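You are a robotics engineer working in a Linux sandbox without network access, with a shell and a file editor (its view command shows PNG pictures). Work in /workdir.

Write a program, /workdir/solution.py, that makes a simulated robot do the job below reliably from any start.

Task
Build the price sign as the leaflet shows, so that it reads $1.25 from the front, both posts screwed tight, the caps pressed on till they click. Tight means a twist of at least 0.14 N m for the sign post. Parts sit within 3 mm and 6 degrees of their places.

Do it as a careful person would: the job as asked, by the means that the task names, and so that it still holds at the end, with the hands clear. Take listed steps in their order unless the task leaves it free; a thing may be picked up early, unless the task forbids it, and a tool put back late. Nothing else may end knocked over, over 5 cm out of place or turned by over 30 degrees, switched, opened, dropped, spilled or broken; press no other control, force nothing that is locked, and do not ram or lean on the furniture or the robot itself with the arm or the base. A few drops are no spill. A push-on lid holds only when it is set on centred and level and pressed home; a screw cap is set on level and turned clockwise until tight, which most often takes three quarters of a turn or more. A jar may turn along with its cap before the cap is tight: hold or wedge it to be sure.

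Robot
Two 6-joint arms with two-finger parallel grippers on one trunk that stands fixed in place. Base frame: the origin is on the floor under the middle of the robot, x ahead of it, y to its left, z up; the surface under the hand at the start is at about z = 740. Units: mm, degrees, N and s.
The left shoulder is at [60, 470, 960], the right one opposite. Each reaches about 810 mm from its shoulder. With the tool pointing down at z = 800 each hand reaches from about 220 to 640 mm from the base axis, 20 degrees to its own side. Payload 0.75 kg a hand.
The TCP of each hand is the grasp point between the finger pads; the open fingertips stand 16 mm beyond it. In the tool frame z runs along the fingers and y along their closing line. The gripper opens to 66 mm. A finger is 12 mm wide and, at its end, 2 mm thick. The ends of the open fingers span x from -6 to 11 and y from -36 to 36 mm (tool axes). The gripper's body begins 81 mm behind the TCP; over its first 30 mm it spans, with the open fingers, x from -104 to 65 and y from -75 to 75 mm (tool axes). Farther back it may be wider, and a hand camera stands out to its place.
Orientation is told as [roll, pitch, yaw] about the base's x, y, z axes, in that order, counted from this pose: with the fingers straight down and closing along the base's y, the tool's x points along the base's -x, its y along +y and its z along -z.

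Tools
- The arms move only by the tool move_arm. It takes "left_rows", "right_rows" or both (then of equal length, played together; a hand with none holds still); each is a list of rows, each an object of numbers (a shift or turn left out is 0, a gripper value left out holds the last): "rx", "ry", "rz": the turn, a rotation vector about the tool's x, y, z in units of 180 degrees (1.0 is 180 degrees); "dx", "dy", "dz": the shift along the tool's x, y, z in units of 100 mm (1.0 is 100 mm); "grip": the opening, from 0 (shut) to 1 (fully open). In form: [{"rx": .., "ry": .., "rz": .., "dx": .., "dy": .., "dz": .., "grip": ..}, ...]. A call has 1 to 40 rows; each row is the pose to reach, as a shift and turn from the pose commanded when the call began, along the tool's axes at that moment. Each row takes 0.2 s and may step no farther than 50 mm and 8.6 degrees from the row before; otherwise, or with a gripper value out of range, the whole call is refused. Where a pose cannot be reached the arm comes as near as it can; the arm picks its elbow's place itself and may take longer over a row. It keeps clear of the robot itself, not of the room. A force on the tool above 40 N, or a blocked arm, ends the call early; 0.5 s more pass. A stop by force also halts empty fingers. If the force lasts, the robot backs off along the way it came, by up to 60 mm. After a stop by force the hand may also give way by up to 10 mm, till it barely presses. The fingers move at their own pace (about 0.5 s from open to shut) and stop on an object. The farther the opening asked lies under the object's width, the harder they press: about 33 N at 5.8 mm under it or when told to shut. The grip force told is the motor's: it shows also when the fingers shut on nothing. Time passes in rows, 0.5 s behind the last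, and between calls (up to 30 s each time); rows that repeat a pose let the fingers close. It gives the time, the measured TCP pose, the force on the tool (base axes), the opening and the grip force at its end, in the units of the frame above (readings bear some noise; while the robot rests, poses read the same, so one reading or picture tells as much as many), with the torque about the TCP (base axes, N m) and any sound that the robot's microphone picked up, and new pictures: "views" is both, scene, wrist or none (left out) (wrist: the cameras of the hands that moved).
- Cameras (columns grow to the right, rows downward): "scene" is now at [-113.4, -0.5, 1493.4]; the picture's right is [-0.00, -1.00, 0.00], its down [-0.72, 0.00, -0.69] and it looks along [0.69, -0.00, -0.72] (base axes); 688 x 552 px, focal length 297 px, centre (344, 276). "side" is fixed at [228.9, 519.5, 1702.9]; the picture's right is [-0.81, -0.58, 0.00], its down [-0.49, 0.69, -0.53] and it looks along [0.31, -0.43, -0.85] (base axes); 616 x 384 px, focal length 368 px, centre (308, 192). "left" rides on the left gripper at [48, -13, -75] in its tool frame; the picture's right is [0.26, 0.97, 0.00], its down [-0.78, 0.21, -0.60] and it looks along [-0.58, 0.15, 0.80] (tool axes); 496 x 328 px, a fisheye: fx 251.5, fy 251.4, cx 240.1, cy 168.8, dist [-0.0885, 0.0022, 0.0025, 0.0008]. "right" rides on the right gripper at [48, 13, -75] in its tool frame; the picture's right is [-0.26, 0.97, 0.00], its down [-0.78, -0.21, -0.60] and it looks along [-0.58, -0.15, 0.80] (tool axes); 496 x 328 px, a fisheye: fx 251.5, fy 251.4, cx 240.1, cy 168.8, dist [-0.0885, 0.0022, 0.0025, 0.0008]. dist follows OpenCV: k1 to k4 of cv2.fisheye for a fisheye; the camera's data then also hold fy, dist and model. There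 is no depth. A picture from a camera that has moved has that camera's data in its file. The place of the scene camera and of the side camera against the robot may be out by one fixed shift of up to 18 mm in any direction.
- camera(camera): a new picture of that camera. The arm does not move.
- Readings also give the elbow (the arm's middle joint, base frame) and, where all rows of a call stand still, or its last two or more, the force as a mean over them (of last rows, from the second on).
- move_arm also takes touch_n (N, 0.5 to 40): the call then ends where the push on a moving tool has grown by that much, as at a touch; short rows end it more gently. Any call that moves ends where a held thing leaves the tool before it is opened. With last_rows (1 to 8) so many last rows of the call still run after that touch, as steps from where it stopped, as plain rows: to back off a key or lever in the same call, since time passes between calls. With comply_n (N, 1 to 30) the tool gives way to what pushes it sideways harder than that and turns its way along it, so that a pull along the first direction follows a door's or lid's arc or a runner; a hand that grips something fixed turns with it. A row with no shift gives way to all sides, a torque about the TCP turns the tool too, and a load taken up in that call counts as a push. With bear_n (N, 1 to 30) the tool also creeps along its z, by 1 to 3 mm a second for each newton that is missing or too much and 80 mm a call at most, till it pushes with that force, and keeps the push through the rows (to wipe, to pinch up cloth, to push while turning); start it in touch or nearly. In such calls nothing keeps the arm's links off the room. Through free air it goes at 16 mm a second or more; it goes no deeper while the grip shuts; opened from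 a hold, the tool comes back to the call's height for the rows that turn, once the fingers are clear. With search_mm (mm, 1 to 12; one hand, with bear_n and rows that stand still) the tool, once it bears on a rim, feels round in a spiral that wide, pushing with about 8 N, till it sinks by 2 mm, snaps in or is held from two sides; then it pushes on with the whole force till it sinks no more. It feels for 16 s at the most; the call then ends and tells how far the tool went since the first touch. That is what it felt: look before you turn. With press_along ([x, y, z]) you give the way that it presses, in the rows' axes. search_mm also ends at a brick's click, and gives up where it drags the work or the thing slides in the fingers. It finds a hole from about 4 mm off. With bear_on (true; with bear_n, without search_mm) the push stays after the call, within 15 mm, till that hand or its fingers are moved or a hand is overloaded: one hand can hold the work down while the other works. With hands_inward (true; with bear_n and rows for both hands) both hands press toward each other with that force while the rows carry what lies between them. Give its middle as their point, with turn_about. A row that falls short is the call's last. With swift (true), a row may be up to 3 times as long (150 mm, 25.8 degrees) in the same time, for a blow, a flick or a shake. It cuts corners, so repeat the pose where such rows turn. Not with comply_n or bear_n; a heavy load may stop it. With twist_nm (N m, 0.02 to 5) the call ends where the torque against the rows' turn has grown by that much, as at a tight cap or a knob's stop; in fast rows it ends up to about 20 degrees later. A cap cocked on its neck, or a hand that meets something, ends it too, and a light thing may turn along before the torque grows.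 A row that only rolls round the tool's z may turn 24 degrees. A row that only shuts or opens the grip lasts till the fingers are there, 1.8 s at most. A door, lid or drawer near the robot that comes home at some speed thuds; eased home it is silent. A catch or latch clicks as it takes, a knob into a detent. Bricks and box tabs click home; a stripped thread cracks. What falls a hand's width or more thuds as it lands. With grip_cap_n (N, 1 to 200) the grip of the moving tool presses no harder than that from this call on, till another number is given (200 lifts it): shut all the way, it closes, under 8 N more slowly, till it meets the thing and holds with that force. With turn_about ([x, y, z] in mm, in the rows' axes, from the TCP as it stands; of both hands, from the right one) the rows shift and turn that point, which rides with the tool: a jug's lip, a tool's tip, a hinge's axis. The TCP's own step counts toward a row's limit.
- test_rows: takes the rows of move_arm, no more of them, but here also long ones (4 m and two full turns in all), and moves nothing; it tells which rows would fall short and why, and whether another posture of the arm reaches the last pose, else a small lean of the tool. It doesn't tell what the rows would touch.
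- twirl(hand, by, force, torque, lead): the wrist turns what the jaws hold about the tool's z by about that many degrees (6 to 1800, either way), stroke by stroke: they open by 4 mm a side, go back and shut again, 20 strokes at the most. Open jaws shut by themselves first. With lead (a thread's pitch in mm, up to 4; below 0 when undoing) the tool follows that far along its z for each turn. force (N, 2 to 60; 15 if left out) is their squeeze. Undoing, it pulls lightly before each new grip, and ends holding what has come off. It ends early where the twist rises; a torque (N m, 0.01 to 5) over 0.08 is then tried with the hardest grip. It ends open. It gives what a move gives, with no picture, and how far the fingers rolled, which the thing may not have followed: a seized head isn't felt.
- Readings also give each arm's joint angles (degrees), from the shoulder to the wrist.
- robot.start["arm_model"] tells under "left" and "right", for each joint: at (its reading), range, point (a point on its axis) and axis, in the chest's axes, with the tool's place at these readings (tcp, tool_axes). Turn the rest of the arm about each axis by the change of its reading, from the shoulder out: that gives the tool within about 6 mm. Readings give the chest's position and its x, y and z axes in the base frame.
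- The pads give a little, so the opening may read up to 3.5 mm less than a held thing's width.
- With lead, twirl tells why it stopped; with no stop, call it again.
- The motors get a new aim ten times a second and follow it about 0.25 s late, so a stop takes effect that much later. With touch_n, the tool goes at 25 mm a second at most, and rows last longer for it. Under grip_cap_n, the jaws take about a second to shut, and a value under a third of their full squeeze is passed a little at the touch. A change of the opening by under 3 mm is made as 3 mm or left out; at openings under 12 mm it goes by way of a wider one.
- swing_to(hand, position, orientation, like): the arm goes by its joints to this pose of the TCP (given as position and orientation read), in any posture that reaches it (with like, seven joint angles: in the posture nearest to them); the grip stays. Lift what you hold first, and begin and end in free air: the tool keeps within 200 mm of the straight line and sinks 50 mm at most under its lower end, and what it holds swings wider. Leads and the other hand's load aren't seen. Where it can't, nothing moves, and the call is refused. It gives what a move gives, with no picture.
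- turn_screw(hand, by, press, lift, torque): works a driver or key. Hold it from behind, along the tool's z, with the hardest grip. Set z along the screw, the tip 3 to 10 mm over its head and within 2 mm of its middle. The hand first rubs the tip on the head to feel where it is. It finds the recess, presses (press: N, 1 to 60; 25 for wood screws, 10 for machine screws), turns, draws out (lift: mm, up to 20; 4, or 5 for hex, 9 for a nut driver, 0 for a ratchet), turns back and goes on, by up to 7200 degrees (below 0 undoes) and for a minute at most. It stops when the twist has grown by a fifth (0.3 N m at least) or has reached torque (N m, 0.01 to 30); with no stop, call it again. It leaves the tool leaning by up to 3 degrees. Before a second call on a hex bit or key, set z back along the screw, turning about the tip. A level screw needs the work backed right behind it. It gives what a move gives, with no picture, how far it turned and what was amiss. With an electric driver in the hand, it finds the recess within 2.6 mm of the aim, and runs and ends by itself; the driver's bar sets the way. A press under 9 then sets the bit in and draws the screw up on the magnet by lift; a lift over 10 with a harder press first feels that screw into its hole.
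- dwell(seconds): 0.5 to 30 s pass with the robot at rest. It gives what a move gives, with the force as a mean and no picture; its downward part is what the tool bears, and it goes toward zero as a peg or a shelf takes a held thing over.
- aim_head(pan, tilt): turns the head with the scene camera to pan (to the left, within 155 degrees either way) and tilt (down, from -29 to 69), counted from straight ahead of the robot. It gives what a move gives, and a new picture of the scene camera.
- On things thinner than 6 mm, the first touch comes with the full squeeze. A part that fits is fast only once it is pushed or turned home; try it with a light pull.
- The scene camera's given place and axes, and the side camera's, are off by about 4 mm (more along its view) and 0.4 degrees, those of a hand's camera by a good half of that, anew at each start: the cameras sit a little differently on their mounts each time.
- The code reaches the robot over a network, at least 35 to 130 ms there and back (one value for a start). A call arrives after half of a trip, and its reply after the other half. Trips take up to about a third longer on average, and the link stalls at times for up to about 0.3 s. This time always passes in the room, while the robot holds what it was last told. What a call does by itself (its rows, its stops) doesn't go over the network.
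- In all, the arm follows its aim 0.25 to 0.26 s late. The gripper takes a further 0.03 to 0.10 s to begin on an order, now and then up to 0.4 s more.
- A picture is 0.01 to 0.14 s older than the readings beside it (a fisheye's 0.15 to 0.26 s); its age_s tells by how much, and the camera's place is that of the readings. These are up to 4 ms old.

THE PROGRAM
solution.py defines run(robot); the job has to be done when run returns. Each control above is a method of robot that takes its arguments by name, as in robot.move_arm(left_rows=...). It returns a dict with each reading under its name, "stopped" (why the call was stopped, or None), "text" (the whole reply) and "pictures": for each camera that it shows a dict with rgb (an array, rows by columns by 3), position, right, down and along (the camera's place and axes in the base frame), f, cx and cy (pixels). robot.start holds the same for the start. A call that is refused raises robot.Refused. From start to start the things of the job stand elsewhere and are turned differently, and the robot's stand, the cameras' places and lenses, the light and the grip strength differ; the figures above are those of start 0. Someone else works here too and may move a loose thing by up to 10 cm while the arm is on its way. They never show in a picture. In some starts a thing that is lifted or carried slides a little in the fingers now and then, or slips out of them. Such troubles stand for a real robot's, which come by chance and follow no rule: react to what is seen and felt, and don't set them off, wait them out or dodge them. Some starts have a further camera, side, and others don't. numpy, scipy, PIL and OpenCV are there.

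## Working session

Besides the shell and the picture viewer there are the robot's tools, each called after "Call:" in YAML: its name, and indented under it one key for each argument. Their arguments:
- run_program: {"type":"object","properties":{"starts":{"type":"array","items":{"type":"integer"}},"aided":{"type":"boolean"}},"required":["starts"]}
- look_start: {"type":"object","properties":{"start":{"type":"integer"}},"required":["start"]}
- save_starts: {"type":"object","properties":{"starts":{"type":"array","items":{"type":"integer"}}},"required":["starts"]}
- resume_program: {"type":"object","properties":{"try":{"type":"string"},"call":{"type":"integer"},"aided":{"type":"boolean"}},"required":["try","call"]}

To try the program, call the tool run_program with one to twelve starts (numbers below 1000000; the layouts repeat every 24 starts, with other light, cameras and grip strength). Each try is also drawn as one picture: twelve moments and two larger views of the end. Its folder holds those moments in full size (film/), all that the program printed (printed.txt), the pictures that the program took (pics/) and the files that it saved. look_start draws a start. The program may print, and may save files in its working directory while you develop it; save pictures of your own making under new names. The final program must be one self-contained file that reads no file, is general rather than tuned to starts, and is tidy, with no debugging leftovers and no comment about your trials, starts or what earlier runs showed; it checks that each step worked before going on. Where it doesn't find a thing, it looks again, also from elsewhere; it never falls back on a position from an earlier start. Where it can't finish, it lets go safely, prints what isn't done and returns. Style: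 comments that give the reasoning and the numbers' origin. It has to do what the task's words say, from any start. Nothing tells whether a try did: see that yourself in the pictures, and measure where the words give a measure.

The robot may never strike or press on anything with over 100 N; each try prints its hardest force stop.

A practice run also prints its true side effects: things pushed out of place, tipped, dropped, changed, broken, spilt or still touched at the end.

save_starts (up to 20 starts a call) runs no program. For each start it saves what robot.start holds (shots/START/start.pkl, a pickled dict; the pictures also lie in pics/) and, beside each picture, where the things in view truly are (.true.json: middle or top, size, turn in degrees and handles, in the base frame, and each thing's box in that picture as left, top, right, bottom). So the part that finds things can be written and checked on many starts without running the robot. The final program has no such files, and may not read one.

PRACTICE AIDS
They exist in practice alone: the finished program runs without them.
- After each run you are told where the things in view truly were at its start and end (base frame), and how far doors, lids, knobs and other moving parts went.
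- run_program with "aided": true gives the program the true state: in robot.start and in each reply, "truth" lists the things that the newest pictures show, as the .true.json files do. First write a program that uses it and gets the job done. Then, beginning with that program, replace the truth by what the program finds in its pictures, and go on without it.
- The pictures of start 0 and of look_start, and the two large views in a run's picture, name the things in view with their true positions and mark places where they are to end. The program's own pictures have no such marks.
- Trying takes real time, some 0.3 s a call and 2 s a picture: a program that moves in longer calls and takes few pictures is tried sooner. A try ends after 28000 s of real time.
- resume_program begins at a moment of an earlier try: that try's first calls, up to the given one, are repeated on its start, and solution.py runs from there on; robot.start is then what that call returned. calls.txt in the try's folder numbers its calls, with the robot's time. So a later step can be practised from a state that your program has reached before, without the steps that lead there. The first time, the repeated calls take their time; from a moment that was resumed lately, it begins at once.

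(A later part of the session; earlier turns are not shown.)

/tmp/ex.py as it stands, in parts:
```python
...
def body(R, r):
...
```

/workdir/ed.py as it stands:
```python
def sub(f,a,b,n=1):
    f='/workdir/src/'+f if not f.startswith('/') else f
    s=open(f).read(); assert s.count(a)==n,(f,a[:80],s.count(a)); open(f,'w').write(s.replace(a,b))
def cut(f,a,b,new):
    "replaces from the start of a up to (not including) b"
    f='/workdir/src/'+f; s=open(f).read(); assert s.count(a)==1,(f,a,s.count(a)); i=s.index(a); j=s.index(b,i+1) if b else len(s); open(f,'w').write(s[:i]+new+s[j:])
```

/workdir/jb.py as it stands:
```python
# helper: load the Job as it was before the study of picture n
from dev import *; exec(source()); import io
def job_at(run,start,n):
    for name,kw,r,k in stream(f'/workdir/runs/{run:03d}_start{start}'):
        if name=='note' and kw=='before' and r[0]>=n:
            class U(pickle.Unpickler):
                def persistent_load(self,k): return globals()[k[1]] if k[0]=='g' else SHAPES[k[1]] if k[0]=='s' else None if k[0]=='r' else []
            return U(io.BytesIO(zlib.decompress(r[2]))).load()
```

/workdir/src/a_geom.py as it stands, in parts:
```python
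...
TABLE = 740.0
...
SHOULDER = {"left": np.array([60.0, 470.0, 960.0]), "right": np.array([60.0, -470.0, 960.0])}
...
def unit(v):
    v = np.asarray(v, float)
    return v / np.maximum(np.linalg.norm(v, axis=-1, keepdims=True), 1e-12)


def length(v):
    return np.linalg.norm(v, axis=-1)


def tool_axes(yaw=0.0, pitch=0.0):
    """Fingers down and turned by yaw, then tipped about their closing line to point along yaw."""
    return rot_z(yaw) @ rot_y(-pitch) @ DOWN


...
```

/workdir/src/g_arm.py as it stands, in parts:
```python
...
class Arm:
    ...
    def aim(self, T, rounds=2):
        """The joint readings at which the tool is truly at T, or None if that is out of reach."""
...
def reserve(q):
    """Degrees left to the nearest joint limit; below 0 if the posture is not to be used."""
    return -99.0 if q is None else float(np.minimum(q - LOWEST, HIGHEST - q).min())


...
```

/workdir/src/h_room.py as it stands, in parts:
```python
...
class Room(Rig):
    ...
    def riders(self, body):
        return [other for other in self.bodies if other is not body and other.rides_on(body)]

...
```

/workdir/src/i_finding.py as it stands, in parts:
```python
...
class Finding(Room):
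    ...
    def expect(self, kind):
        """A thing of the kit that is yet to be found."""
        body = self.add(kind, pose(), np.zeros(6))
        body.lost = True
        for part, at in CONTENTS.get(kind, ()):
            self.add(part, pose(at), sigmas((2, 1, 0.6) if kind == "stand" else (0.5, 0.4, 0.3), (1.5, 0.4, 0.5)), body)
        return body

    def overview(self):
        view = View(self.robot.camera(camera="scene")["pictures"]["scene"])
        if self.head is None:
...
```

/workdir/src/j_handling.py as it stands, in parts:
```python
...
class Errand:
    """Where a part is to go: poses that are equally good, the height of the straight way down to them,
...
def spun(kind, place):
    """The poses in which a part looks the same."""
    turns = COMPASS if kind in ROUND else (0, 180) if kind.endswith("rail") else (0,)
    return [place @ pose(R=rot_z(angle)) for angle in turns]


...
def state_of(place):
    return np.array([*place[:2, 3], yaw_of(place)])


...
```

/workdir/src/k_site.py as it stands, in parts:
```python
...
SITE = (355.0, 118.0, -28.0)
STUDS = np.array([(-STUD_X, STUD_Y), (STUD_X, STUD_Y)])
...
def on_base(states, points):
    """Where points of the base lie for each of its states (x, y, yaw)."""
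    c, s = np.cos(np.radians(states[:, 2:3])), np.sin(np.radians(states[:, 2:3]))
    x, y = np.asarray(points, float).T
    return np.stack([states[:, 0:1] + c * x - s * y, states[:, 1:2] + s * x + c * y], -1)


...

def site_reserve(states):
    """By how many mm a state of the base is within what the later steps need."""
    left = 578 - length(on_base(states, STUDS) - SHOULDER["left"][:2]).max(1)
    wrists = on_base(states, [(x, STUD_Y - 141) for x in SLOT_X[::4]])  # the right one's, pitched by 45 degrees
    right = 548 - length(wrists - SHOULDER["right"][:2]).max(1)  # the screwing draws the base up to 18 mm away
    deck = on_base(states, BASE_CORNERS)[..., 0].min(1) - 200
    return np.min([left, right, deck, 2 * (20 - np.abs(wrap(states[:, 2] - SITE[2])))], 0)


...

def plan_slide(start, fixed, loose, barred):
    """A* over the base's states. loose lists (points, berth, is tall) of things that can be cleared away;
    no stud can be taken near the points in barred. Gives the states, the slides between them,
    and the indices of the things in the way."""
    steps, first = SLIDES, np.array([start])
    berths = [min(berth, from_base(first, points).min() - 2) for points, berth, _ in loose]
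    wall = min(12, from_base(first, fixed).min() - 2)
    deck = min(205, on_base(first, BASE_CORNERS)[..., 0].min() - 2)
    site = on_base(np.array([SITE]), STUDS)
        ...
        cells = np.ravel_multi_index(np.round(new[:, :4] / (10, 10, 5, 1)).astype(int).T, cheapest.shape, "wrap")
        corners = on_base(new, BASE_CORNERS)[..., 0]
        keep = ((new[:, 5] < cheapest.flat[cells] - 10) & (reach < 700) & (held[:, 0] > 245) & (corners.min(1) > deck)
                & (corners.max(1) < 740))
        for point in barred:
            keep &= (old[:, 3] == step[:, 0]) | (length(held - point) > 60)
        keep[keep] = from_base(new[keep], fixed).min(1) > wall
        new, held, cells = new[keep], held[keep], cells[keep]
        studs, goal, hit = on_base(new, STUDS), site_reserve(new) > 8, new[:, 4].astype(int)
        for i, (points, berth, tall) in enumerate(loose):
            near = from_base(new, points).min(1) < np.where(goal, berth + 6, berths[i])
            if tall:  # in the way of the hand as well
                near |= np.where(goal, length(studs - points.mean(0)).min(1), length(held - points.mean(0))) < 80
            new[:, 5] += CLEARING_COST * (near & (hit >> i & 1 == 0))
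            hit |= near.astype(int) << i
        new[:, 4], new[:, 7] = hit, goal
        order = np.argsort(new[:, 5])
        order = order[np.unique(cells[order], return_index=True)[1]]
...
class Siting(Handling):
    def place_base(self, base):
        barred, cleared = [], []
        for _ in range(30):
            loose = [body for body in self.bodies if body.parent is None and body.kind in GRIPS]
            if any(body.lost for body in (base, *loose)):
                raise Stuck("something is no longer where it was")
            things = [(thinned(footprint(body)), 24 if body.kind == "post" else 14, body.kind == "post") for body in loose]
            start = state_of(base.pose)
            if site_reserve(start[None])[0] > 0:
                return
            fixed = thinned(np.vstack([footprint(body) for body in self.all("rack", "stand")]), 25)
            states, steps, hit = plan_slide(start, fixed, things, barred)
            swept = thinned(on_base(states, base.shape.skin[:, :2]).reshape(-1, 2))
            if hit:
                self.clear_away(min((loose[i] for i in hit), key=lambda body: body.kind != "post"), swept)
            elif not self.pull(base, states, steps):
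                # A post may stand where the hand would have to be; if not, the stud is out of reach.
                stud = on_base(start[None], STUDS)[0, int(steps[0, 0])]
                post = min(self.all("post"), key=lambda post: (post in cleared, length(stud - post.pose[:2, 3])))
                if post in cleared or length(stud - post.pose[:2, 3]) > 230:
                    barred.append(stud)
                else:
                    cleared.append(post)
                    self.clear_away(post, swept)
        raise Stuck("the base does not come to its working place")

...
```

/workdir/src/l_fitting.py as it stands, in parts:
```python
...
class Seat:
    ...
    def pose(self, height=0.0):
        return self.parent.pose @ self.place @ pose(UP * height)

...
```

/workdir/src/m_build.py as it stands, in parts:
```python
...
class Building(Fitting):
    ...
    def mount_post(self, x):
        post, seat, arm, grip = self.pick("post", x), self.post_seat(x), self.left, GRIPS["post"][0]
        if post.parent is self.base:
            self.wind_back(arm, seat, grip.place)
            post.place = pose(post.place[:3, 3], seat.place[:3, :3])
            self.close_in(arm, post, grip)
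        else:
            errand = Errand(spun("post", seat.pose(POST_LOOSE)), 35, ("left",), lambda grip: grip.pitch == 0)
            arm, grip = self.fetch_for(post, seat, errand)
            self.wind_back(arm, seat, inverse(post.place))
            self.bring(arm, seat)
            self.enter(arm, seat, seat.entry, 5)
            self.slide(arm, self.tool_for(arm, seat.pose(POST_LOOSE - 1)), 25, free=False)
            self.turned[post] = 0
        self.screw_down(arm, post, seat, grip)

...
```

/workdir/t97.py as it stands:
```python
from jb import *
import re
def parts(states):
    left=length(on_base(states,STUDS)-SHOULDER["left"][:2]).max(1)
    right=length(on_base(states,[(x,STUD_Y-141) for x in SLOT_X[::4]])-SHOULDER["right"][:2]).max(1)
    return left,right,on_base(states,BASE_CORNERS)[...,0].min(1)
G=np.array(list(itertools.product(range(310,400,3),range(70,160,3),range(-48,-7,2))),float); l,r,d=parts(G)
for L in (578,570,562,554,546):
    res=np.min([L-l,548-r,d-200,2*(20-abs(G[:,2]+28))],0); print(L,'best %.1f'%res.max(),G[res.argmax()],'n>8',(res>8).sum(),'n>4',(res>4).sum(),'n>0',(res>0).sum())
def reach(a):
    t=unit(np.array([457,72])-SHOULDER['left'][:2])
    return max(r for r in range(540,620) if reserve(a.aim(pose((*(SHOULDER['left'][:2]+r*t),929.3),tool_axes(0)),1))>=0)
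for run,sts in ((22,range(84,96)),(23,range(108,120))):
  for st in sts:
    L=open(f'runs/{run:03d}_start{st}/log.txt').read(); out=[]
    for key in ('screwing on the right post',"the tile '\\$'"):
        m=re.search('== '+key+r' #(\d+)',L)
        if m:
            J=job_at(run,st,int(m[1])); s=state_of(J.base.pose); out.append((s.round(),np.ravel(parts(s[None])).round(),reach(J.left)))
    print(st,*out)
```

```bash
cd /workdir && cat mock.py; cat mockall.sh; cat t80.py; cat t95.py
```

```text
# offline kinematic mock: python mock.py 'code using R' layouts...
from dev import *; exec(source()); from lay import things; import traceback
KINDS = {'sign base': 'base', 'sign post': 'post', 'post cap': 'cap', 'tile rail': 'tile rail', 'grooved rail': 'grooved rail'}
class Mock:
    class Refused(Exception): pass
    def __init__(s):
        s.cmd={h:forward(h,REST[h]+sag(h,REST[h])) for h in HANDS}; s.q={h:REST[h].copy() for h in HANDS}; s.w={h:66. for h in HANDS}; s.clock=0; s.n=0; s.strain={h:0 for h in HANDS}; s.start=s.reply()
    def reply(s):
        r=dict(clock=s.clock,stopped=None,text='',pictures={})
        for h in HANDS:
            T=forward(h,s.q[h]); r[h+'_position']=T[:3,3]; r[h+'_orientation']=Rotation.from_matrix(T[:3,:3]@DOWN).as_euler('xyz',degrees=True); r[h+'_joint angles']=np.insert(s.q[h],2,0); r[h+'_grip_width']=s.w[h]; r[h+'_contact_force']=np.zeros(3); r[h+'_torque']=UP*.3
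        return r
    def move_arm(s,**k):
        s.n+=1
        for h in HANDS:
            rows=k.get(h+'_rows')
            if rows:
                assert len(rows)<=40; prev=pose(); s.clock+=.2*len(rows)+.6
                for w in rows:
                    T=nudge(np.array([w[k] for k in("dx","dy","dz","rx","ry","rz")])*sigmas(100.,180.)); g=gap(prev,T); prev=T
                    assert length(g[:3])<=50 and (length(g[3:])<=8.6 or length(g[:5])<.01 and abs(g[5])<=24),g
                    if 'grip' in w: s.w[h]=w['grip']*66
                s.cmd[h]=s.cmd[h]@T
        return s.reply()
    def dwell(s,seconds): s.n+=1; s.clock+=seconds+.4; return s.reply()
def patch():
    f0=Rig.follow
    def follow(self,arm,path,*a,**k):
        assert all(q is not None for q in path)
        self.robot.q[arm.hand]=np.array(path[-1]); out=f0(self,arm,path,*a,**k)
        if k.get('push') is not None and abs(k['push'][2])>10: self.clicks+=1
        return 'torque' if 'twist_nm' in k else out
    Rig.follow=follow
    def look(self,*arms):
        self.call('dwell',seconds=.5)
        for b in self.all('post'):
            if b.parent is self.base: b.place=b.place.copy(); b.place[2,3]=POST_SEAT
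        return {b:1. for b in self.bodies}
    Finding.look=look
    def clasp(self,arm,grip,what): self.grip(arm,grip.width); V and print('   %s takes %s yaw %d pitch %d at %s t=%d'%(arm.hand,what,grip.yaw,grip.pitch,grip.point,self.robot.clock)); LOG.append(what[:2]+what[-1]+':'+arm.hand[0]+str(grip.pitch)+('/%d'%gap(grip.place,grip.approach)[3].round() if 'card' in what else ''))
    Handling.clasp=clasp
    r0=Building.roll
    def roll(self,arm,to,**k):
        r0(self,arm,to,**k); self.robot.q[arm.hand][5]=to; self.read(self.robot.reply()); return 'torque' if k else None
    Building.roll=roll
V=False; LOG=[]
def world(s,cls,seed=0):
    R=cls(Mock()); rng=np.random.default_rng(seed+s)
    for a in R.arms.values():
        a.command=R.robot.cmd[a.hand]
        if seed: a.errors[:]=rng.normal(size=len(ARM_SIGMAS))*ARM_SIGMAS; a.refresh()
    for t in things(s):
        x,y,_=t['centre']; n=t['name']
        if n in KINDS: R.add(KINDS[n],standing(x,y,t['yaw']),np.zeros(6))
        if n=='five tile':
            rack=R.add('rack',standing(588,y-78,-90),np.zeros(6))
            for (k,p),sign in zip(CONTENTS['rack'],'53$.271'): R.tiles[sign]=R.add(k,pose(p),np.zeros(6),rack)
        if n=='red header card':
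            st=R.add('stand',standing(638,y,-90),np.zeros(6)); R.add('header card',pose((0,22,4.5)),np.zeros(6),st); R.add('foot card',pose((0,-22,4.5)),np.zeros(6),st)
    for b in R.bodies: b.checked=True
    R.base=R.all('base')[0]
    return R
if __name__=='__main__':
    patch(); V='-v' in sys.argv; cls=Job if 'Job' in globals() else Building; seed=int(next((a[2:] for a in sys.argv if a.startswith('-s')),0))
    for s in [int(a) for a in sys.argv[1:] if a[0]!='-'] or range(24):
        R=world(s,cls,seed); t=time.process_time(); LOG.clear(); err=''
        try:
            for name,step in list(R.steps())[1:]: step()
            R.finish()
        except Stuck as e: err='STUCK '+name+': '+str(e)+' '+' '.join(f.name for f in traceback.extract_tb(e.__traceback__)[2:])
        print(s,'cpu %.0f'%(time.process_time()-t),'t=%d'%R.robot.clock,' '.join(LOG),err,flush=True)
(python mock.py $1 0 1 2 3 4 5 6 7 8 9 10 11 > /tmp/a.txt 2>&1 & python mock.py $1 12 13 14 15 16 17 18 19 20 21 22 23 > /tmp/b.txt 2>&1; wait; cat /tmp/a.txt /tmp/b.txt | sed -E 's/(pot:l0 )+/P /; s/(tie:r[0-9]+ |poe:r[0-9]+ )+/T /; s/pot:l45 //g' | cut -c1-250 > /tmp/c.txt; grep -c -v STUCK /tmp/c.txt; grep -E "STUCK|Error" /tmp/c.txt)
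exec(open('mock.py').read().split("if __name__")[0])
patch(); s=int(sys.argv[1]); R=world(s,Job,int(sys.argv[2]))
p0=Siting.pull
def pull(self,b,st,sp):
    a=state_of(b.pose); o=p0(self,b,st,sp); print(a.round(),'plan',len(sp),sp[:,0].astype(int),'->',st[-1].round(),'got',state_of(b.pose).round(),o,LOG[-1:]); return o
Siting.pull=pull
try: R.place_base(R.base)
except Stuck as e: print(e)
exec(open('mock.py').read().split("if __name__")[0])
patch(); seed=int(sys.argv[1])
p0=Siting.pull
def pull(self,b,st,sp):
    a=state_of(b.pose); stud=on_base(a[None],STUDS)[0,int(sp[0,0])]; o=p0(self,b,st,sp)
    r=min(length(stud-SHOULDER[h][:2]) for h in HANDS)
    if r>640 or not o: print('  ',s,a.round(),'stud',stud.round(),'reach %.0f'%r,o,LOG[-1:] if o else '',flush=True)
    return o
Siting.pull=pull
for s in map(int,sys.argv[2:]):
    R=world(s,Job,seed); LOG.clear()
    try: R.place_base(R.base)
    except Stuck as e: print(e)
    print(s,R.robot.clock,len(LOG))
```

```bash
cd /workdir && export OMP_NUM_THREADS=1 && timeout 500 python t97.py 2>&1 | tail -32
```

```text
578 best 15.6 [355. 118. -28.] n>8 325 n>4 907 n>0 1925
570 best 12.5 [352. 121. -26.] n>8 117 n>4 475 n>0 1221
562 best 9.5 [349. 127. -26.] n>8 23 n>4 200 n>0 693
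554 best 7.2 [349. 130. -24.] n>8 0 n>4 57 n>0 346
546 best 4.3 [346. 136. -24.] n>8 0 n>4 2 n>0 121
84 (array([342., 112., -37.]), array([563., 540., 208.]), 578) (array([344., 114., -34.]), array([562., 536., 208.]), 579)
85 (array([351., 109., -19.]), array([559., 532., 211.]), 581) (array([352., 118., -21.]), array([554., 538., 212.]), 581)
86 (array([348., 119., -23.]), array([553., 533., 208.]), 575) (array([348., 116., -22.]), array([554., 532., 208.]), 576)
87 (array([354., 114., -29.]), array([565., 529., 215.]), 571) (array([354., 123., -28.]), array([558., 536., 216.]), 573)
88 (array([351., 102., -25.]), array([568., 518., 211.]), 574) (array([350., 108., -25.]), array([563., 522., 210.]), 574)
89 (array([347., 129., -30.]), array([550., 543., 209.]), 577) (array([332., 109., -28.]), array([553., 517., 194.]), 575)
90
91 (array([356., 103., -27.]), array([573., 518., 217.]), 581) (array([360., 117., -22.]), array([562., 540., 220.]), 581)
92 (array([355., 108., -23.]), array([566., 528., 215.]), 565) (array([354., 111., -21.]), array([561., 533., 214.]), 566)
93 (array([347., 111., -31.]), array([565., 528., 210.]), 575) (array([348., 117., -30.]), array([559., 532., 210.]), 576)
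94 (array([355., 107., -18.]), array([561., 537., 215.]), 581) (array([356., 115., -15.]), array([554., 549., 216.]), 581)
95 (array([341., 117., -35.]), array([558., 540., 206.]), 571) (array([341., 125., -35.]), array([552., 548., 206.]), 571)
108 (array([347., 111., -25.]), array([559., 522., 207.]), 581) (array([340., 117., -27.]), array([552., 524., 201.]), 581)
109 (array([341.,  84., -24.]), array([574., 498., 201.]), 581) (array([347., 109., -27.]), array([562., 520., 207.]), 581)
110 (array([348., 113., -26.]), array([559., 523., 208.]), 574) (array([353., 116., -26.]), array([562., 527., 214.]), 575)
111 (array([358., 110., -22.]), array([565., 533., 218.]), 574) (array([360., 119., -19.]), array([558., 547., 220.]), 576)
112 (array([341., 106., -42.]), array([570., 543., 211.]), 569)
113 (array([336.,  92., -40.]), array([576., 524., 204.]), 571)
114 (array([363., 113., -18.]), array([563., 546., 222.]), 581) (array([361., 112., -20.]), array([565., 540., 221.]), 581)
115 (array([367., 113., -29.]), array([575., 533., 228.]), 580) (array([370., 125., -26.]), array([568., 544., 231.]), 579)
116 (array([342.,  88., -14.]), array([561., 523., 203.]), 571) (array([352.,  98., -14.]), array([562., 535., 212.]), 573)
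117 (array([349., 108., -22.]), array([560., 526., 208.]), 575) (array([345., 119., -23.]), array([551., 531., 205.]), 575)
118 (array([346., 102., -23.]), array([563., 517., 206.]), 575) (array([354., 117., -23.]), array([559., 533., 213.]), 577)
119 (array([345., 119., -27.]), array([554., 527., 206.]), 572) (array([350., 130., -25.]), array([548., 539., 210.]), 575)
```

```bash
cd /workdir && cat > /tmp/e1.py <<'EOF'
from ed import sub, cut
sub('k_site.py','''def site_reserve(states):
    """By how many mm a state of the base is within what the later steps need."""
    left = 578 - length(on_base(states, STUDS) - SHOULDER["left"][:2]).max(1)
''','''def upright_span(arm):
    """How far from its shoulder a stud may be for the arm to rise straight off the post on it, which takes
    the TCP to 190 mm over the table. The arm's errors change this by about 10 mm."""
    shoulder = SHOULDER[arm.hand][:2]
    way = unit(on_base(np.array([SITE]), STUDS)[0, 1] - shoulder)
    return next((span for span in range(578, 562, -1)
                 if reserve(arm.aim(pose((*(shoulder + (span + 1) * way), TABLE + 190), tool_axes()), 1)) >= 0), 562)


def site_reserve(states, span):
    """By how many mm a state of the base is within what the later steps need."""
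    left = span - length(on_base(states, STUDS) - SHOULDER["left"][:2]).max(1)
''')
sub('k_site.py','def plan_slide(start, fixed, loose, barred):','def plan_slide(start, span, fixed, loose, barred):')
sub('k_site.py','''        studs, goal, hit = on_base(new, STUDS), site_reserve(new) > 8, new[:, 4].astype(int)
''','''        studs, hit = on_base(new, STUDS), new[:, 4].astype(int)
        goal = site_reserve(new, span) > (span - 546) / 4  # half of the best that there is
''')
sub('k_site.py','''            start = state_of(base.pose)
            if site_reserve(start[None])[0] > 0:
''','''            start, span = state_of(base.pose), upright_span(self.left)
            if site_reserve(start[None], span)[0] > 0:
''')
sub('k_site.py','plan_slide(start, fixed, things, barred)','plan_slide(start, span, fixed, things, barred)')
sub('m_build.py','''        else:
            errand = Errand(spun("post"''','''        else:
            if arm.held is None and not self.riders(self.base):
                self.place_base(self.base)  # every look tells more about the arm's reach
            errand = Errand(spun("post"''')
sub('i_finding.py','''                body.lost = True
        return shares
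''','''                body.lost = True
        # A false find may have been drawn onto a true one.
        for one, other in itertools.combinations([body for body in self.bodies if body.parent is None and not body.lost], 2):
            if length((one.pose - other.pose)[:2, 3]) < 15:
                one.lost = other.lost = True
        return shares
''')
EOF
PYTHONPATH=/workdir python /tmp/e1.py && export OMP_NUM_THREADS=1 && (timeout 550 python t95.py 3 0 4 8 12 16 17 > /tmp/a.txt 2>&1 & timeout 550 python t95.py 5 1 5 9 13 16 17 > /tmp/b.txt 2>&1; wait; cat /tmp/a.txt /tmp/b.txt)
```

```text
0 106.59999999999997 4
4 72.30000000000001 3
   8 [ 406.   15. -172.] stud [518.  22.] reach 641 True ['std:l35']
8 144.09999999999988 5
12 123.99999999999996 4
16 148.89999999999998 5
17 54.00000000000001 2
   1 [ 616.   59. -105.] stud [652. 165.] reach 666 True ['std:l48']
1 104.99999999999996 4
5 83.5 3
9 70.9 3
13 85.3 3
16 150.8999999999999 5
17 53.6 2
```

```bash
cd /workdir && cat t94.py; cat lg.py; sed -n 1,144p src/rec.py
```

```text
# python t94.py run start hand from to : readings of moves
from dev import *
d=f'/workdir/runs/{int(sys.argv[1]):03d}_start{sys.argv[2]}'; h=sys.argv[3]
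for name,kw,r,k in stream(d):
    if name in('note','camera','start') or k<int(sys.argv[4]): continue
    if k>int(sys.argv[5]): break
    print(k,name,r['clock'],len(kw.get(h+'_rows',[])),r[h+'_position'],'F',r[h+'_contact_force'],'w',r[h+'_grip_width'],np.delete(r[h+'_joint angles'],2),r['stopped'])
# lg.py run start from [to] [-l looks] [-m moves] [-xREGEX drop] [-kREGEX keep]
import sys,re,glob
a=[x for x in sys.argv[1:] if x[0]!='-']; o=[x for x in sys.argv[1:] if x[0]=='-']
on=False
for l in open(f'runs/{int(a[0]):03d}_start{a[1]}/log.txt'):
    l=l.rstrip()
    if l.startswith('=='):
        if on and (len(a)<4 or a[3] in l): break
        on=on or a[2] in l
    if not on: continue
    l=re.sub(r'stops so far: \d+(, the hardest at \d+ N)?( / )?','',l); l=re.sub(r'np\.float64|array|\'','',l); l=re.sub(r' +',' ',l).replace('; the commanded pose is now the measured one','').replace('( ','(').replace('[ ','[').replace(' ,',',')
    if re.match(r' #\d+ .* (\{\}|\{hand: \w+\}) .*\|\s*$',l) and '-m' not in o: continue
    if 'look #' in l and '-l' not in o: continue
    if re.match(r' [<>](relax|anchor)',l) and '-r' not in o: continue
    if any(x[1]=='x' and re.search(x[2:],l) for x in o): continue
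    if any(x[1]=='k' for x in o) and not any(x[1]=='k' and re.search(x[2:],l) for x in o): continue
    print(l[:230])
# ---- development only ----
import pickle, zlib, time, traceback, os, base64, sys, io
np.set_printoptions(precision=2, suppress=True, linewidth=220)
LOG = open('log.txt', 'w')
def log(*a):
    print(*a, file=LOG); LOG.flush()
class TimeUp(Exception): pass
class Recorder:
    def __init__(s, robot, n=0, limit=1e9):
        s._r = robot; s.start = robot.start; s.Refused = robot.Refused; s.n = n; s.clock = 0; s.truth = {}; s.limit = limit
        s.file = open('log.pk', 'wb'); s.keep('start', {}, robot.start)
    def keep(s, name, kw, r):
        r = dict(r)
        if r.get('pictures'): r['pictures'] = {k: dict(p, rgb=cv2.imencode('.png', np.asarray(p['rgb']), [cv2.IMWRITE_PNG_COMPRESSION, 1])[1]) for k, p in r['pictures'].items()}
        pickle.dump((name, kw, r, s.n), s.file); s.file.flush()
    def note(s, tag, data): pickle.dump(('note', tag, data, s.n), s.file)
    def __getattr__(s, name):
        f = getattr(s._r, name)
        def g(**kw):
            if s.clock > s.limit: raise TimeUp()
            s.n += 1
            try: r = f(**kw)
            except s.Refused as e: log(f'  #{s.n} REFUSED {name}', str(e)[:300]); s.n -= REFUSED_NOT_COUNTED; raise
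            s.keep(name, kw, r); s.clock = r.get('clock', s.clock)
            if name == 'camera':
                for t in r.get('truth') or []: s.truth[t['name'], round(t['centre'][0] / 8), round(t['centre'][1] / 8)] = (s.n, t)
            opts = {k: v for k, v in kw.items() if not k.endswith('_rows') and k not in ('like', 'position', 'orientation', 'seconds', 'camera')}
            known = ('clock', 'left_', 'right_', 'chest', 'head pan', 'truth', 'left joints allow', 'right joints allow', 'taken', 'stops so far')
            extra = ' / '.join(l for l in r['text'].split('\n') if not l.startswith(known))[:500]
            if r.get('stopped') or extra or (opts and name not in ('swing_to', 'aim_head')):
                h = kw.get('hand', 'left' if 'left_rows' in kw else 'right')
                log(f'  #{s.n} t={s.clock} {name} {h} {opts} -> p{r.get(h + "_position")} F{r.get(h + "_contact_force")} T{r.get(h + "_torque")} w{r.get(h + "_grip_width")} |', extra)
            return r
        return g
REFUSED_NOT_COUNTED = 0
def dev_draw(view, outlines, scale=2, gamma=0.7):
    im = (255 * (view.rgb[..., ::-1] / 255) ** gamma).astype(np.uint8)
    im = cv2.resize(im, None, fx=scale, fy=scale, interpolation=cv2.INTER_CUBIC)
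    for o, good in outlines:
        if not len(o.pixels): continue
        ok = (o.weights * (np.abs(o.offsets) < 1.0)).max(1) > 0.15
        for p, g in zip(o.pixels, ok):
            cv2.circle(im, tuple(np.round(((p + .5) * scale - .5) * 16).astype(int)), 11, ((0, 255, 0) if g else (255, 0, 255)) if good else (255, 255, 0), -1, cv2.LINE_AA, 4)
    return im[::-1, ::-1] if view.dist is not None else im
def dev_state(job):
    return dict(arms={h: (a.q.copy(), a.opening, a.pose.copy(), a.camera.pose.copy()) for h, a in job.arms.items()},
                bodies=[(b.kind, b.pose.copy(), b.lost, getattr(b.parent, 'hand', None) or (job.bodies.index(b.parent) if b.parent else None)) for b in job.bodies])
SHORT = {'tile rail': 'Trail', 'grooved rail': 'Grail', 'point tile': 'pt', 'header card': 'head', 'foot card': 'foot'}
def dev_pickle(job):
    ids = {id(v): ('g', k) for k, v in globals().items() if isinstance(v, type) and v.__module__ == Body.__module__}
    ids.update({id(v): ('s', k) for k, v in SHAPES.items()}); ids[id(job.robot)] = ('r', 0); ids[id(job.views)] = ('v', 0)
    class P(pickle.Pickler):
        def persistent_id(self, o): return ids.get(id(o))
    reply = job.reply; job.reply = {k: v for k, v in reply.items() if k != 'pictures'}
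    f = io.BytesIO(); P(f).dump(job); job.reply = reply
    return f.getvalue()
def dev_dump(job, tag):
    os.makedirs('ck', exist_ok=True); r = job.robot
    open(f'ck/{r.n:04d}_{"".join(c if c.isalnum() else "_" for c in tag)}.pkl', 'wb').write(dev_pickle(job))
def dev_load(robot, blob):
    class U(pickle.Unpickler):
        def persistent_load(self, k): return globals()[k[1]] if k[0] == 'g' else SHAPES[k[1]] if k[0] == 's' else robot if k[0] == 'r' else []
    return U(io.BytesIO(blob)).load()
def trace(cls, name, before=None, after=None):
    f = getattr(cls, name)
    def say(mark, self, g, *a, **k):
        try: log(f' {mark}{name} #{self.robot.n} t={self.robot.clock}', g(self, *a, **k))
        except Exception as e: log('trace failed', name, repr(e))
    def g(self, *a, **k):
        if before: say('>', self, before, *a, **k)
        out = f(self, *a, **k)
        if after: say('<', self, after, out, *a, **k)
        return out
    setattr(cls, name, g)
def truth_of(R, part, far=30):
    c = carry(part.pose, (part.shape.low + part.shape.high) / 2); key = part.kind.split()[-1]
    ts = [(n, t) for n, t in R.robot.truth.values() if length(np.array(t['centre']) - c) < far and t['name'].endswith(key)]
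    if not ts: return f'est {c.round(1)}'
    n, t = max(ts, key=lambda x: (x[0], -length(np.array(x[1]['centre']) - c)))
    return f"est {c.round(1)} true@{n} {t['centre']} yaw {t['yaw']} tilt {t['tilt']}"
def f2(v): return '[' + ' '.join('%.2f' % x for x in np.ravel(v)) + ']'
def dev_patch():
    study0, picture0, enter0 = Room.study, Room.picture, Fitting.enter
    def study(self, view, camera):
        t = time.process_time(); r = self.robot; name = getattr(camera.parent, 'hand', 'scene'); n = getattr(view, 'n', r.n)
        if KEEP_BELIEFS: r.note('before', (n, name, zlib.compress(dev_pickle(self), 1)))
        out = study0(self, view, camera)
        log(f'    look #{n} {name[0]}:', ', '.join(f'{SHORT.get(b.kind, b.kind)}{"*" * isinstance(b.parent, Arm)} {m.share:.2f}/{len(m.outline.pixels)} d{length(m.moved[:3]):.1f}' for b, m in out.items()))
        os.makedirs('dbg', exist_ok=True); cv2.imwrite(f'dbg/{n:04d}_{name}.jpg', dev_draw(view, [(m.outline, m.share >= SEEN) for m in out.values()]))
        r.note('look', (n, name, dev_state(self)))
        return out
    def picture(self, arm):
        v = picture0(self, arm); v.n = self.robot.n; return v
    def enter(self, arm, seat, rim, depth, *a, **k):
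        SEAT[:] = [seat]; log(f' >enter #{self.robot.n} t={self.robot.clock}', arm.hand, arm.held.kind, rim, depth)
        try: return enter0(self, arm, seat, rim, depth, *a, **k)
        finally: SEAT.clear()
    Room.study, Room.picture, Fitting.enter = study, picture, enter
    def wrap_it(f, name):
        def g(self, a, *x, **k):
            out = f(self, a, *x, **k)
            if SEAT and a.held: log(f'     {"nudge" if k.get("push") is not None else "slide" if name == "follow" else name} #{self.robot.n}', f2(SEAT[0].miss(a.held)), 'sd', f2(np.sqrt(np.diag(self.belief.doubt(a.held, SEAT[0].parent)))[:3]) if name == 'check_hold' else '', 'F', self.reply[a.hand + '_contact_force'], 'w', a.opening)
            return out
        return g
    for name, cls in (('follow', Rig), ('check_hold', Handling)): setattr(cls, name, wrap_it(getattr(cls, name), name))
    trace(Siting, 'pull', lambda R, b, st, sp: (int(sp[0, 0]), st[0], st[-1], len(st)), lambda R, o, b, st, sp: (o, state_of(b.pose)))
    trace(Finding, 'search', None, lambda R, o, b, v, c: (b.kind, o, truth_of(R, b) if o else ''))
    trace(Finding, 'peer', lambda R, p, *a: p)
    trace(Finding, 'read_tiles', None, lambda R, o, r: {k: (t.place[0, 3].round(), t.place[1, 3].round()) for k, t in o.items()})
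    trace(Handling, 'take', lambda R, a, p, g: (a.hand, p.kind, g.point, g.yaw, g.pitch, truth_of(R, p)), lambda R, o, a, p, g: (a.opening, f2(gap(pose(), p.place @ g.place))))
    trace(Handling, 'set_down', lambda R, a, g, p: (a.hand, a.held.kind, state_of(p)))
    trace(Handling, 'clasp', None, lambda R, o, a, g, w: (w, a.opening, R.reply[a.hand + '_grasp_force']))
    trace(Building, 'roll', None, lambda R, o, a, to, **k: (round(to), a.q[5].round(1), o, a.pose[:3, 3], a.opening))
    trace(Building, 'foot_grip', None, lambda R, o, p, t: (o[0].hand, o[1].yaw, o[1].pitch, truth_of(R, p), dict((k.kind, round(v)) for k, v in R.turned.items() if k is p)))
    trace(Fitting, 'watch', None, lambda R, o, w, t, p: (R.other(w).pose[:3, 3] - p, R.other(w).pose[:3, 2]))
    trace(Fitting, 'is_home', None, lambda R, o, p, s: (p.kind, o, f2(s.miss(p)), truth_of(R, p)))
    trace(Fitting, 'press', lambda R, a, f: (a.hand, f, a.pose[:3, 3], R.reply[a.hand + '_contact_force']), lambda R, o, a, f: (o, a.pose[:3, 3]))
    trace(Fitting, 'press_on', lambda R, p, x, f: (p.kind, x, f))
    trace(Rig, 'relax', lambda R, a: (a.hand, a.q, 'F', R.reply[a.hand + '_contact_force'], 'T', R.reply[a.hand + '_torque'], 'w', a.opening))
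    trace(Rig, 'anchor', lambda R, a: (a.hand, a.q), lambda R, o, a: a.q)
    trace(Job, 'get_clear', lambda R: [(b.kind, b.pose[:3, 3].round()) for b in R.bodies if b.lost])
SEAT, KEEP_BELIEFS, RESUME = [], True, None
def dev_main(limit=1400, tries=3, skip=(), last=None):
    def run(robot):
        global TRIES, print
        TRIES = tries; dev_patch(); r = Recorder(robot, RESUME[0] if RESUME else 0, limit); report = []; say = print
        def print(*a, file=None):
            if file: return say(*a, file=file)
            e = sys.exc_info()[1]; where = ' '.join(f.name for f in traceback.extract_tb(e.__traceback__)[1:] if f.name != 'g') if e else ''
            log(f'!! #{r.n} t={r.clock}', *a, '@', where); report.append(' '.join(map(str, a))[:90])
        try:
            R = dev_load(r, RESUME[1]) if RESUME else Job(r)
            for i, (name, step) in enumerate(R.steps()):
                if i < getattr(R, 'dev_step', 0) or any(s in name for s in skip): continue
                R.dev_step = i; dev_dump(R, name); log(f'== {name} #{r.n} t={r.clock} cpu={time.process_time():.0f}')
                if not R.attempt(name, step):
                    report.append('FAILED ' + name); log('FAILED', name)
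                    if i < 4 or any(a.held for a in R.arms.values()): break
                if last and last in name: break
            log(f'== finish #{r.n} t={r.clock}'); R.finish()
            for b in R.bodies: log('   end', b.kind, f2(gap(R.base.pose, b.pose)), truth_of(R, b))
        except Exception as e: log(traceback.format_exc()); report.append('EXC ' + repr(e)[:100])
        say(f't={r.clock}', '; '.join(report))
    return run
```

```bash
cd /workdir && grep -H '^!!' runs/023_*/log.txt | cut -c1-220 | head -40; grep -c "" runs/023_start114/log.txt; grep -n "stopped\|STOP" runs/023_start1*/log.txt | grep -v torque | cut -c1-200 | head -20
```

```text
runs/023_start109/log.txt:!! #95 t=139.6 bringing the base within reach: the base is not where it was @ <lambda> place_base pull confirm
runs/023_start109/log.txt:!! #393 t=617.2 the tile rail: the right arm was stopped: stopped in row 5 (right hand): the held thing left the tool; the commanded pose is now the measured one @ hang_rail fetch_for fetch relo
runs/023_start109/log.txt:!! #796 t=1253.0 the header card: a straight move is out of reach @ slot_header fetch_for fetch take close_in slide
runs/023_start112/log.txt:!! #210 t=391.2 screwing on the right post: no grip on the post suits @ mount_post fetch_for fetch
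runs/023_start112/log.txt:!! #279 t=556.2 screwing on the right post: no grip on the post suits @ mount_post fetch_for fetch
runs/023_start112/log.txt:!! #346 t=720.4 screwing on the right post: no grip on the post suits @ mount_post fetch_for fetch
runs/023_start112/log.txt:!! #413 t=884.7 screwing on the right post: no grip on the post suits @ mount_post fetch_for fetch
runs/023_start112/log.txt:!! #478 t=1048.1 screwing on the right post: no grip on the post suits @ mount_post fetch_for fetch
runs/023_start112/log.txt:!! #542 t=1211.3 screwing on the right post: no grip on the post suits @ mount_post fetch_for fetch
runs/023_start113/log.txt:!! #91 t=129.6 screwing on the right post: the post cannot be moved from where it is @ mount_post fetch_for fetch relocate
runs/023_start113/log.txt:!! #94 t=131.3 screwing on the right post: the post cannot be moved from where it is @ mount_post fetch_for fetch relocate
runs/023_start113/log.txt:!! #97 t=133.4 screwing on the right post: the post cannot be moved from where it is @ mount_post fetch_for fetch relocate
runs/023_start113/log.txt:!! #100 t=136.0 screwing on the right post: the post cannot be moved from where it is @ mount_post fetch_for fetch relocate
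runs/023_start113/log.txt:!! #103 t=138.2 screwing on the right post: the post cannot be moved from where it is @ mount_post fetch_for fetch relocate
runs/023_start113/log.txt:!! #106 t=140.4 screwing on the right post: the post cannot be moved from where it is @ mount_post fetch_for fetch relocate
runs/023_start114/log.txt:!! #89 t=140.3 bringing the base within reach: the base is not where it was @ <lambda> place_base pull confirm
runs/023_start114/log.txt:!! #277 t=403.6 bringing the base within reach: the base is not where it was @ <lambda> place_base pull confirm
651
runs/023_start109/log.txt:27:  #32 t=52.8 move_arm left {} -> p[477.3, 161.1, 771.7] F[3.7, -5.8, 0.7] T[-0.09, 0.08, -0.03] w7.4 | stopped in row 5 (left hand): the force on the tool passed its limit
runs/023_start109/log.txt:37:  #52 t=84.0 move_arm left {} -> p[302.3, -33.7, 777.2] F[-8.1, 8.8, -0.4] T[-0.33, -0.37, 0.16] w7.4 | stopped in row 6 (left hand): the arm was blocked; the commanded po
runs/023_start109/log.txt:47:  #70 t=109.0 move_arm left {} -> p[474.1, 113.9, 775.1] F[9.5, -9.3, 0.7] T[0.21, 0.32, 0.09] w7.4 | stopped in row 5 (left hand): the force on the tool passed its limit 
runs/023_start109/log.txt:57:  #88 t=132.3 move_arm left {} -> p[461.8, 60.9, 785.5] F[-0.9, 2.2, -0.4] T[-0.1, -0.13, -0.03] w0.0 | stopped in row 5 (left hand): the held thing left the tool; the com
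runs/023_start109/log.txt:252:  #392 t=616.4 move_arm right {} -> p[390.1, -250.6, 832.3] F[1.8, 0.9, -0.1] T[-0.06, 0.25, -0.02] w0.0 | stopped in row 5 (right hand): the held thing left the tool; th
runs/023_start109/log.txt:255:!! #393 t=617.2 the tile rail: the right arm was stopped: stopped in row 5 (right hand): the held thing left the tool; the commanded pose is now the measured one @ hang_r
runs/023_start110/log.txt:31:  #39 t=67.0 move_arm left {} -> p[334.6, 162.8, 770.9] F[-0.5, -0.2, -1.4] T[0.02, -0.05, -0.04] w0.0 | stopped in row 5 (left hand): the held thing left the tool; the co
runs/023_start111/log.txt:27:  #37 t=67.1 move_arm left {} -> p[496.1, -34.6, 771.9] F[1.9, -1.9, -0.3] T[0.08, -0.16, 0.09] w7.0 | stopped in row 7 (left hand): the arm was blocked; the commanded pos
runs/023_start112/log.txt:40:  #67 t=110.3 move_arm left {} -> p[344.4, -32.0, 769.1] F[-2.2, 0.3, 0.0] T[-0.07, -0.1, 0.09] w7.1 | stopped in row 5 (left hand): the force on the tool passed its limit
runs/023_start113/log.txt:40:  #67 t=101.9 move_arm left {} -> p[273.5, 193.7, 772.0] F[2.8, -6.0, 1.0] T[0.29, 0.11, -0.07] w7.2 | stopped in row 5 (left hand): the force on the tool passed its limit
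runs/023_start114/log.txt:45:  #82 t=132.9 move_arm left {} -> p[628.8, 84.9, 794.3] F[-1.5, 0.7, 0.1] T[0.01, 0.09, 0.03] w0.0 | stopped in row 6 (left hand): the held thing left the tool; the comman
runs/023_start114/log.txt:105:  #229 t=343.8 move_arm right {} -> p[392.3, -98.8, 770.3] F[3.5, 6.0, 2.6] T[-0.42, 0.14, -0.17] w7.2 | stopped in row 6 (right hand): the arm was blocked; the commanded
runs/023_start114/log.txt:122:  #270 t=396.3 move_arm left {} -> p[500.6, 14.3, 782.9] F[-1.7, 2.5, 0.2] T[0.19, 0.08, 0.07] w0.0 | stopped in row 1 (left hand): the held thing left the tool; the comm
```

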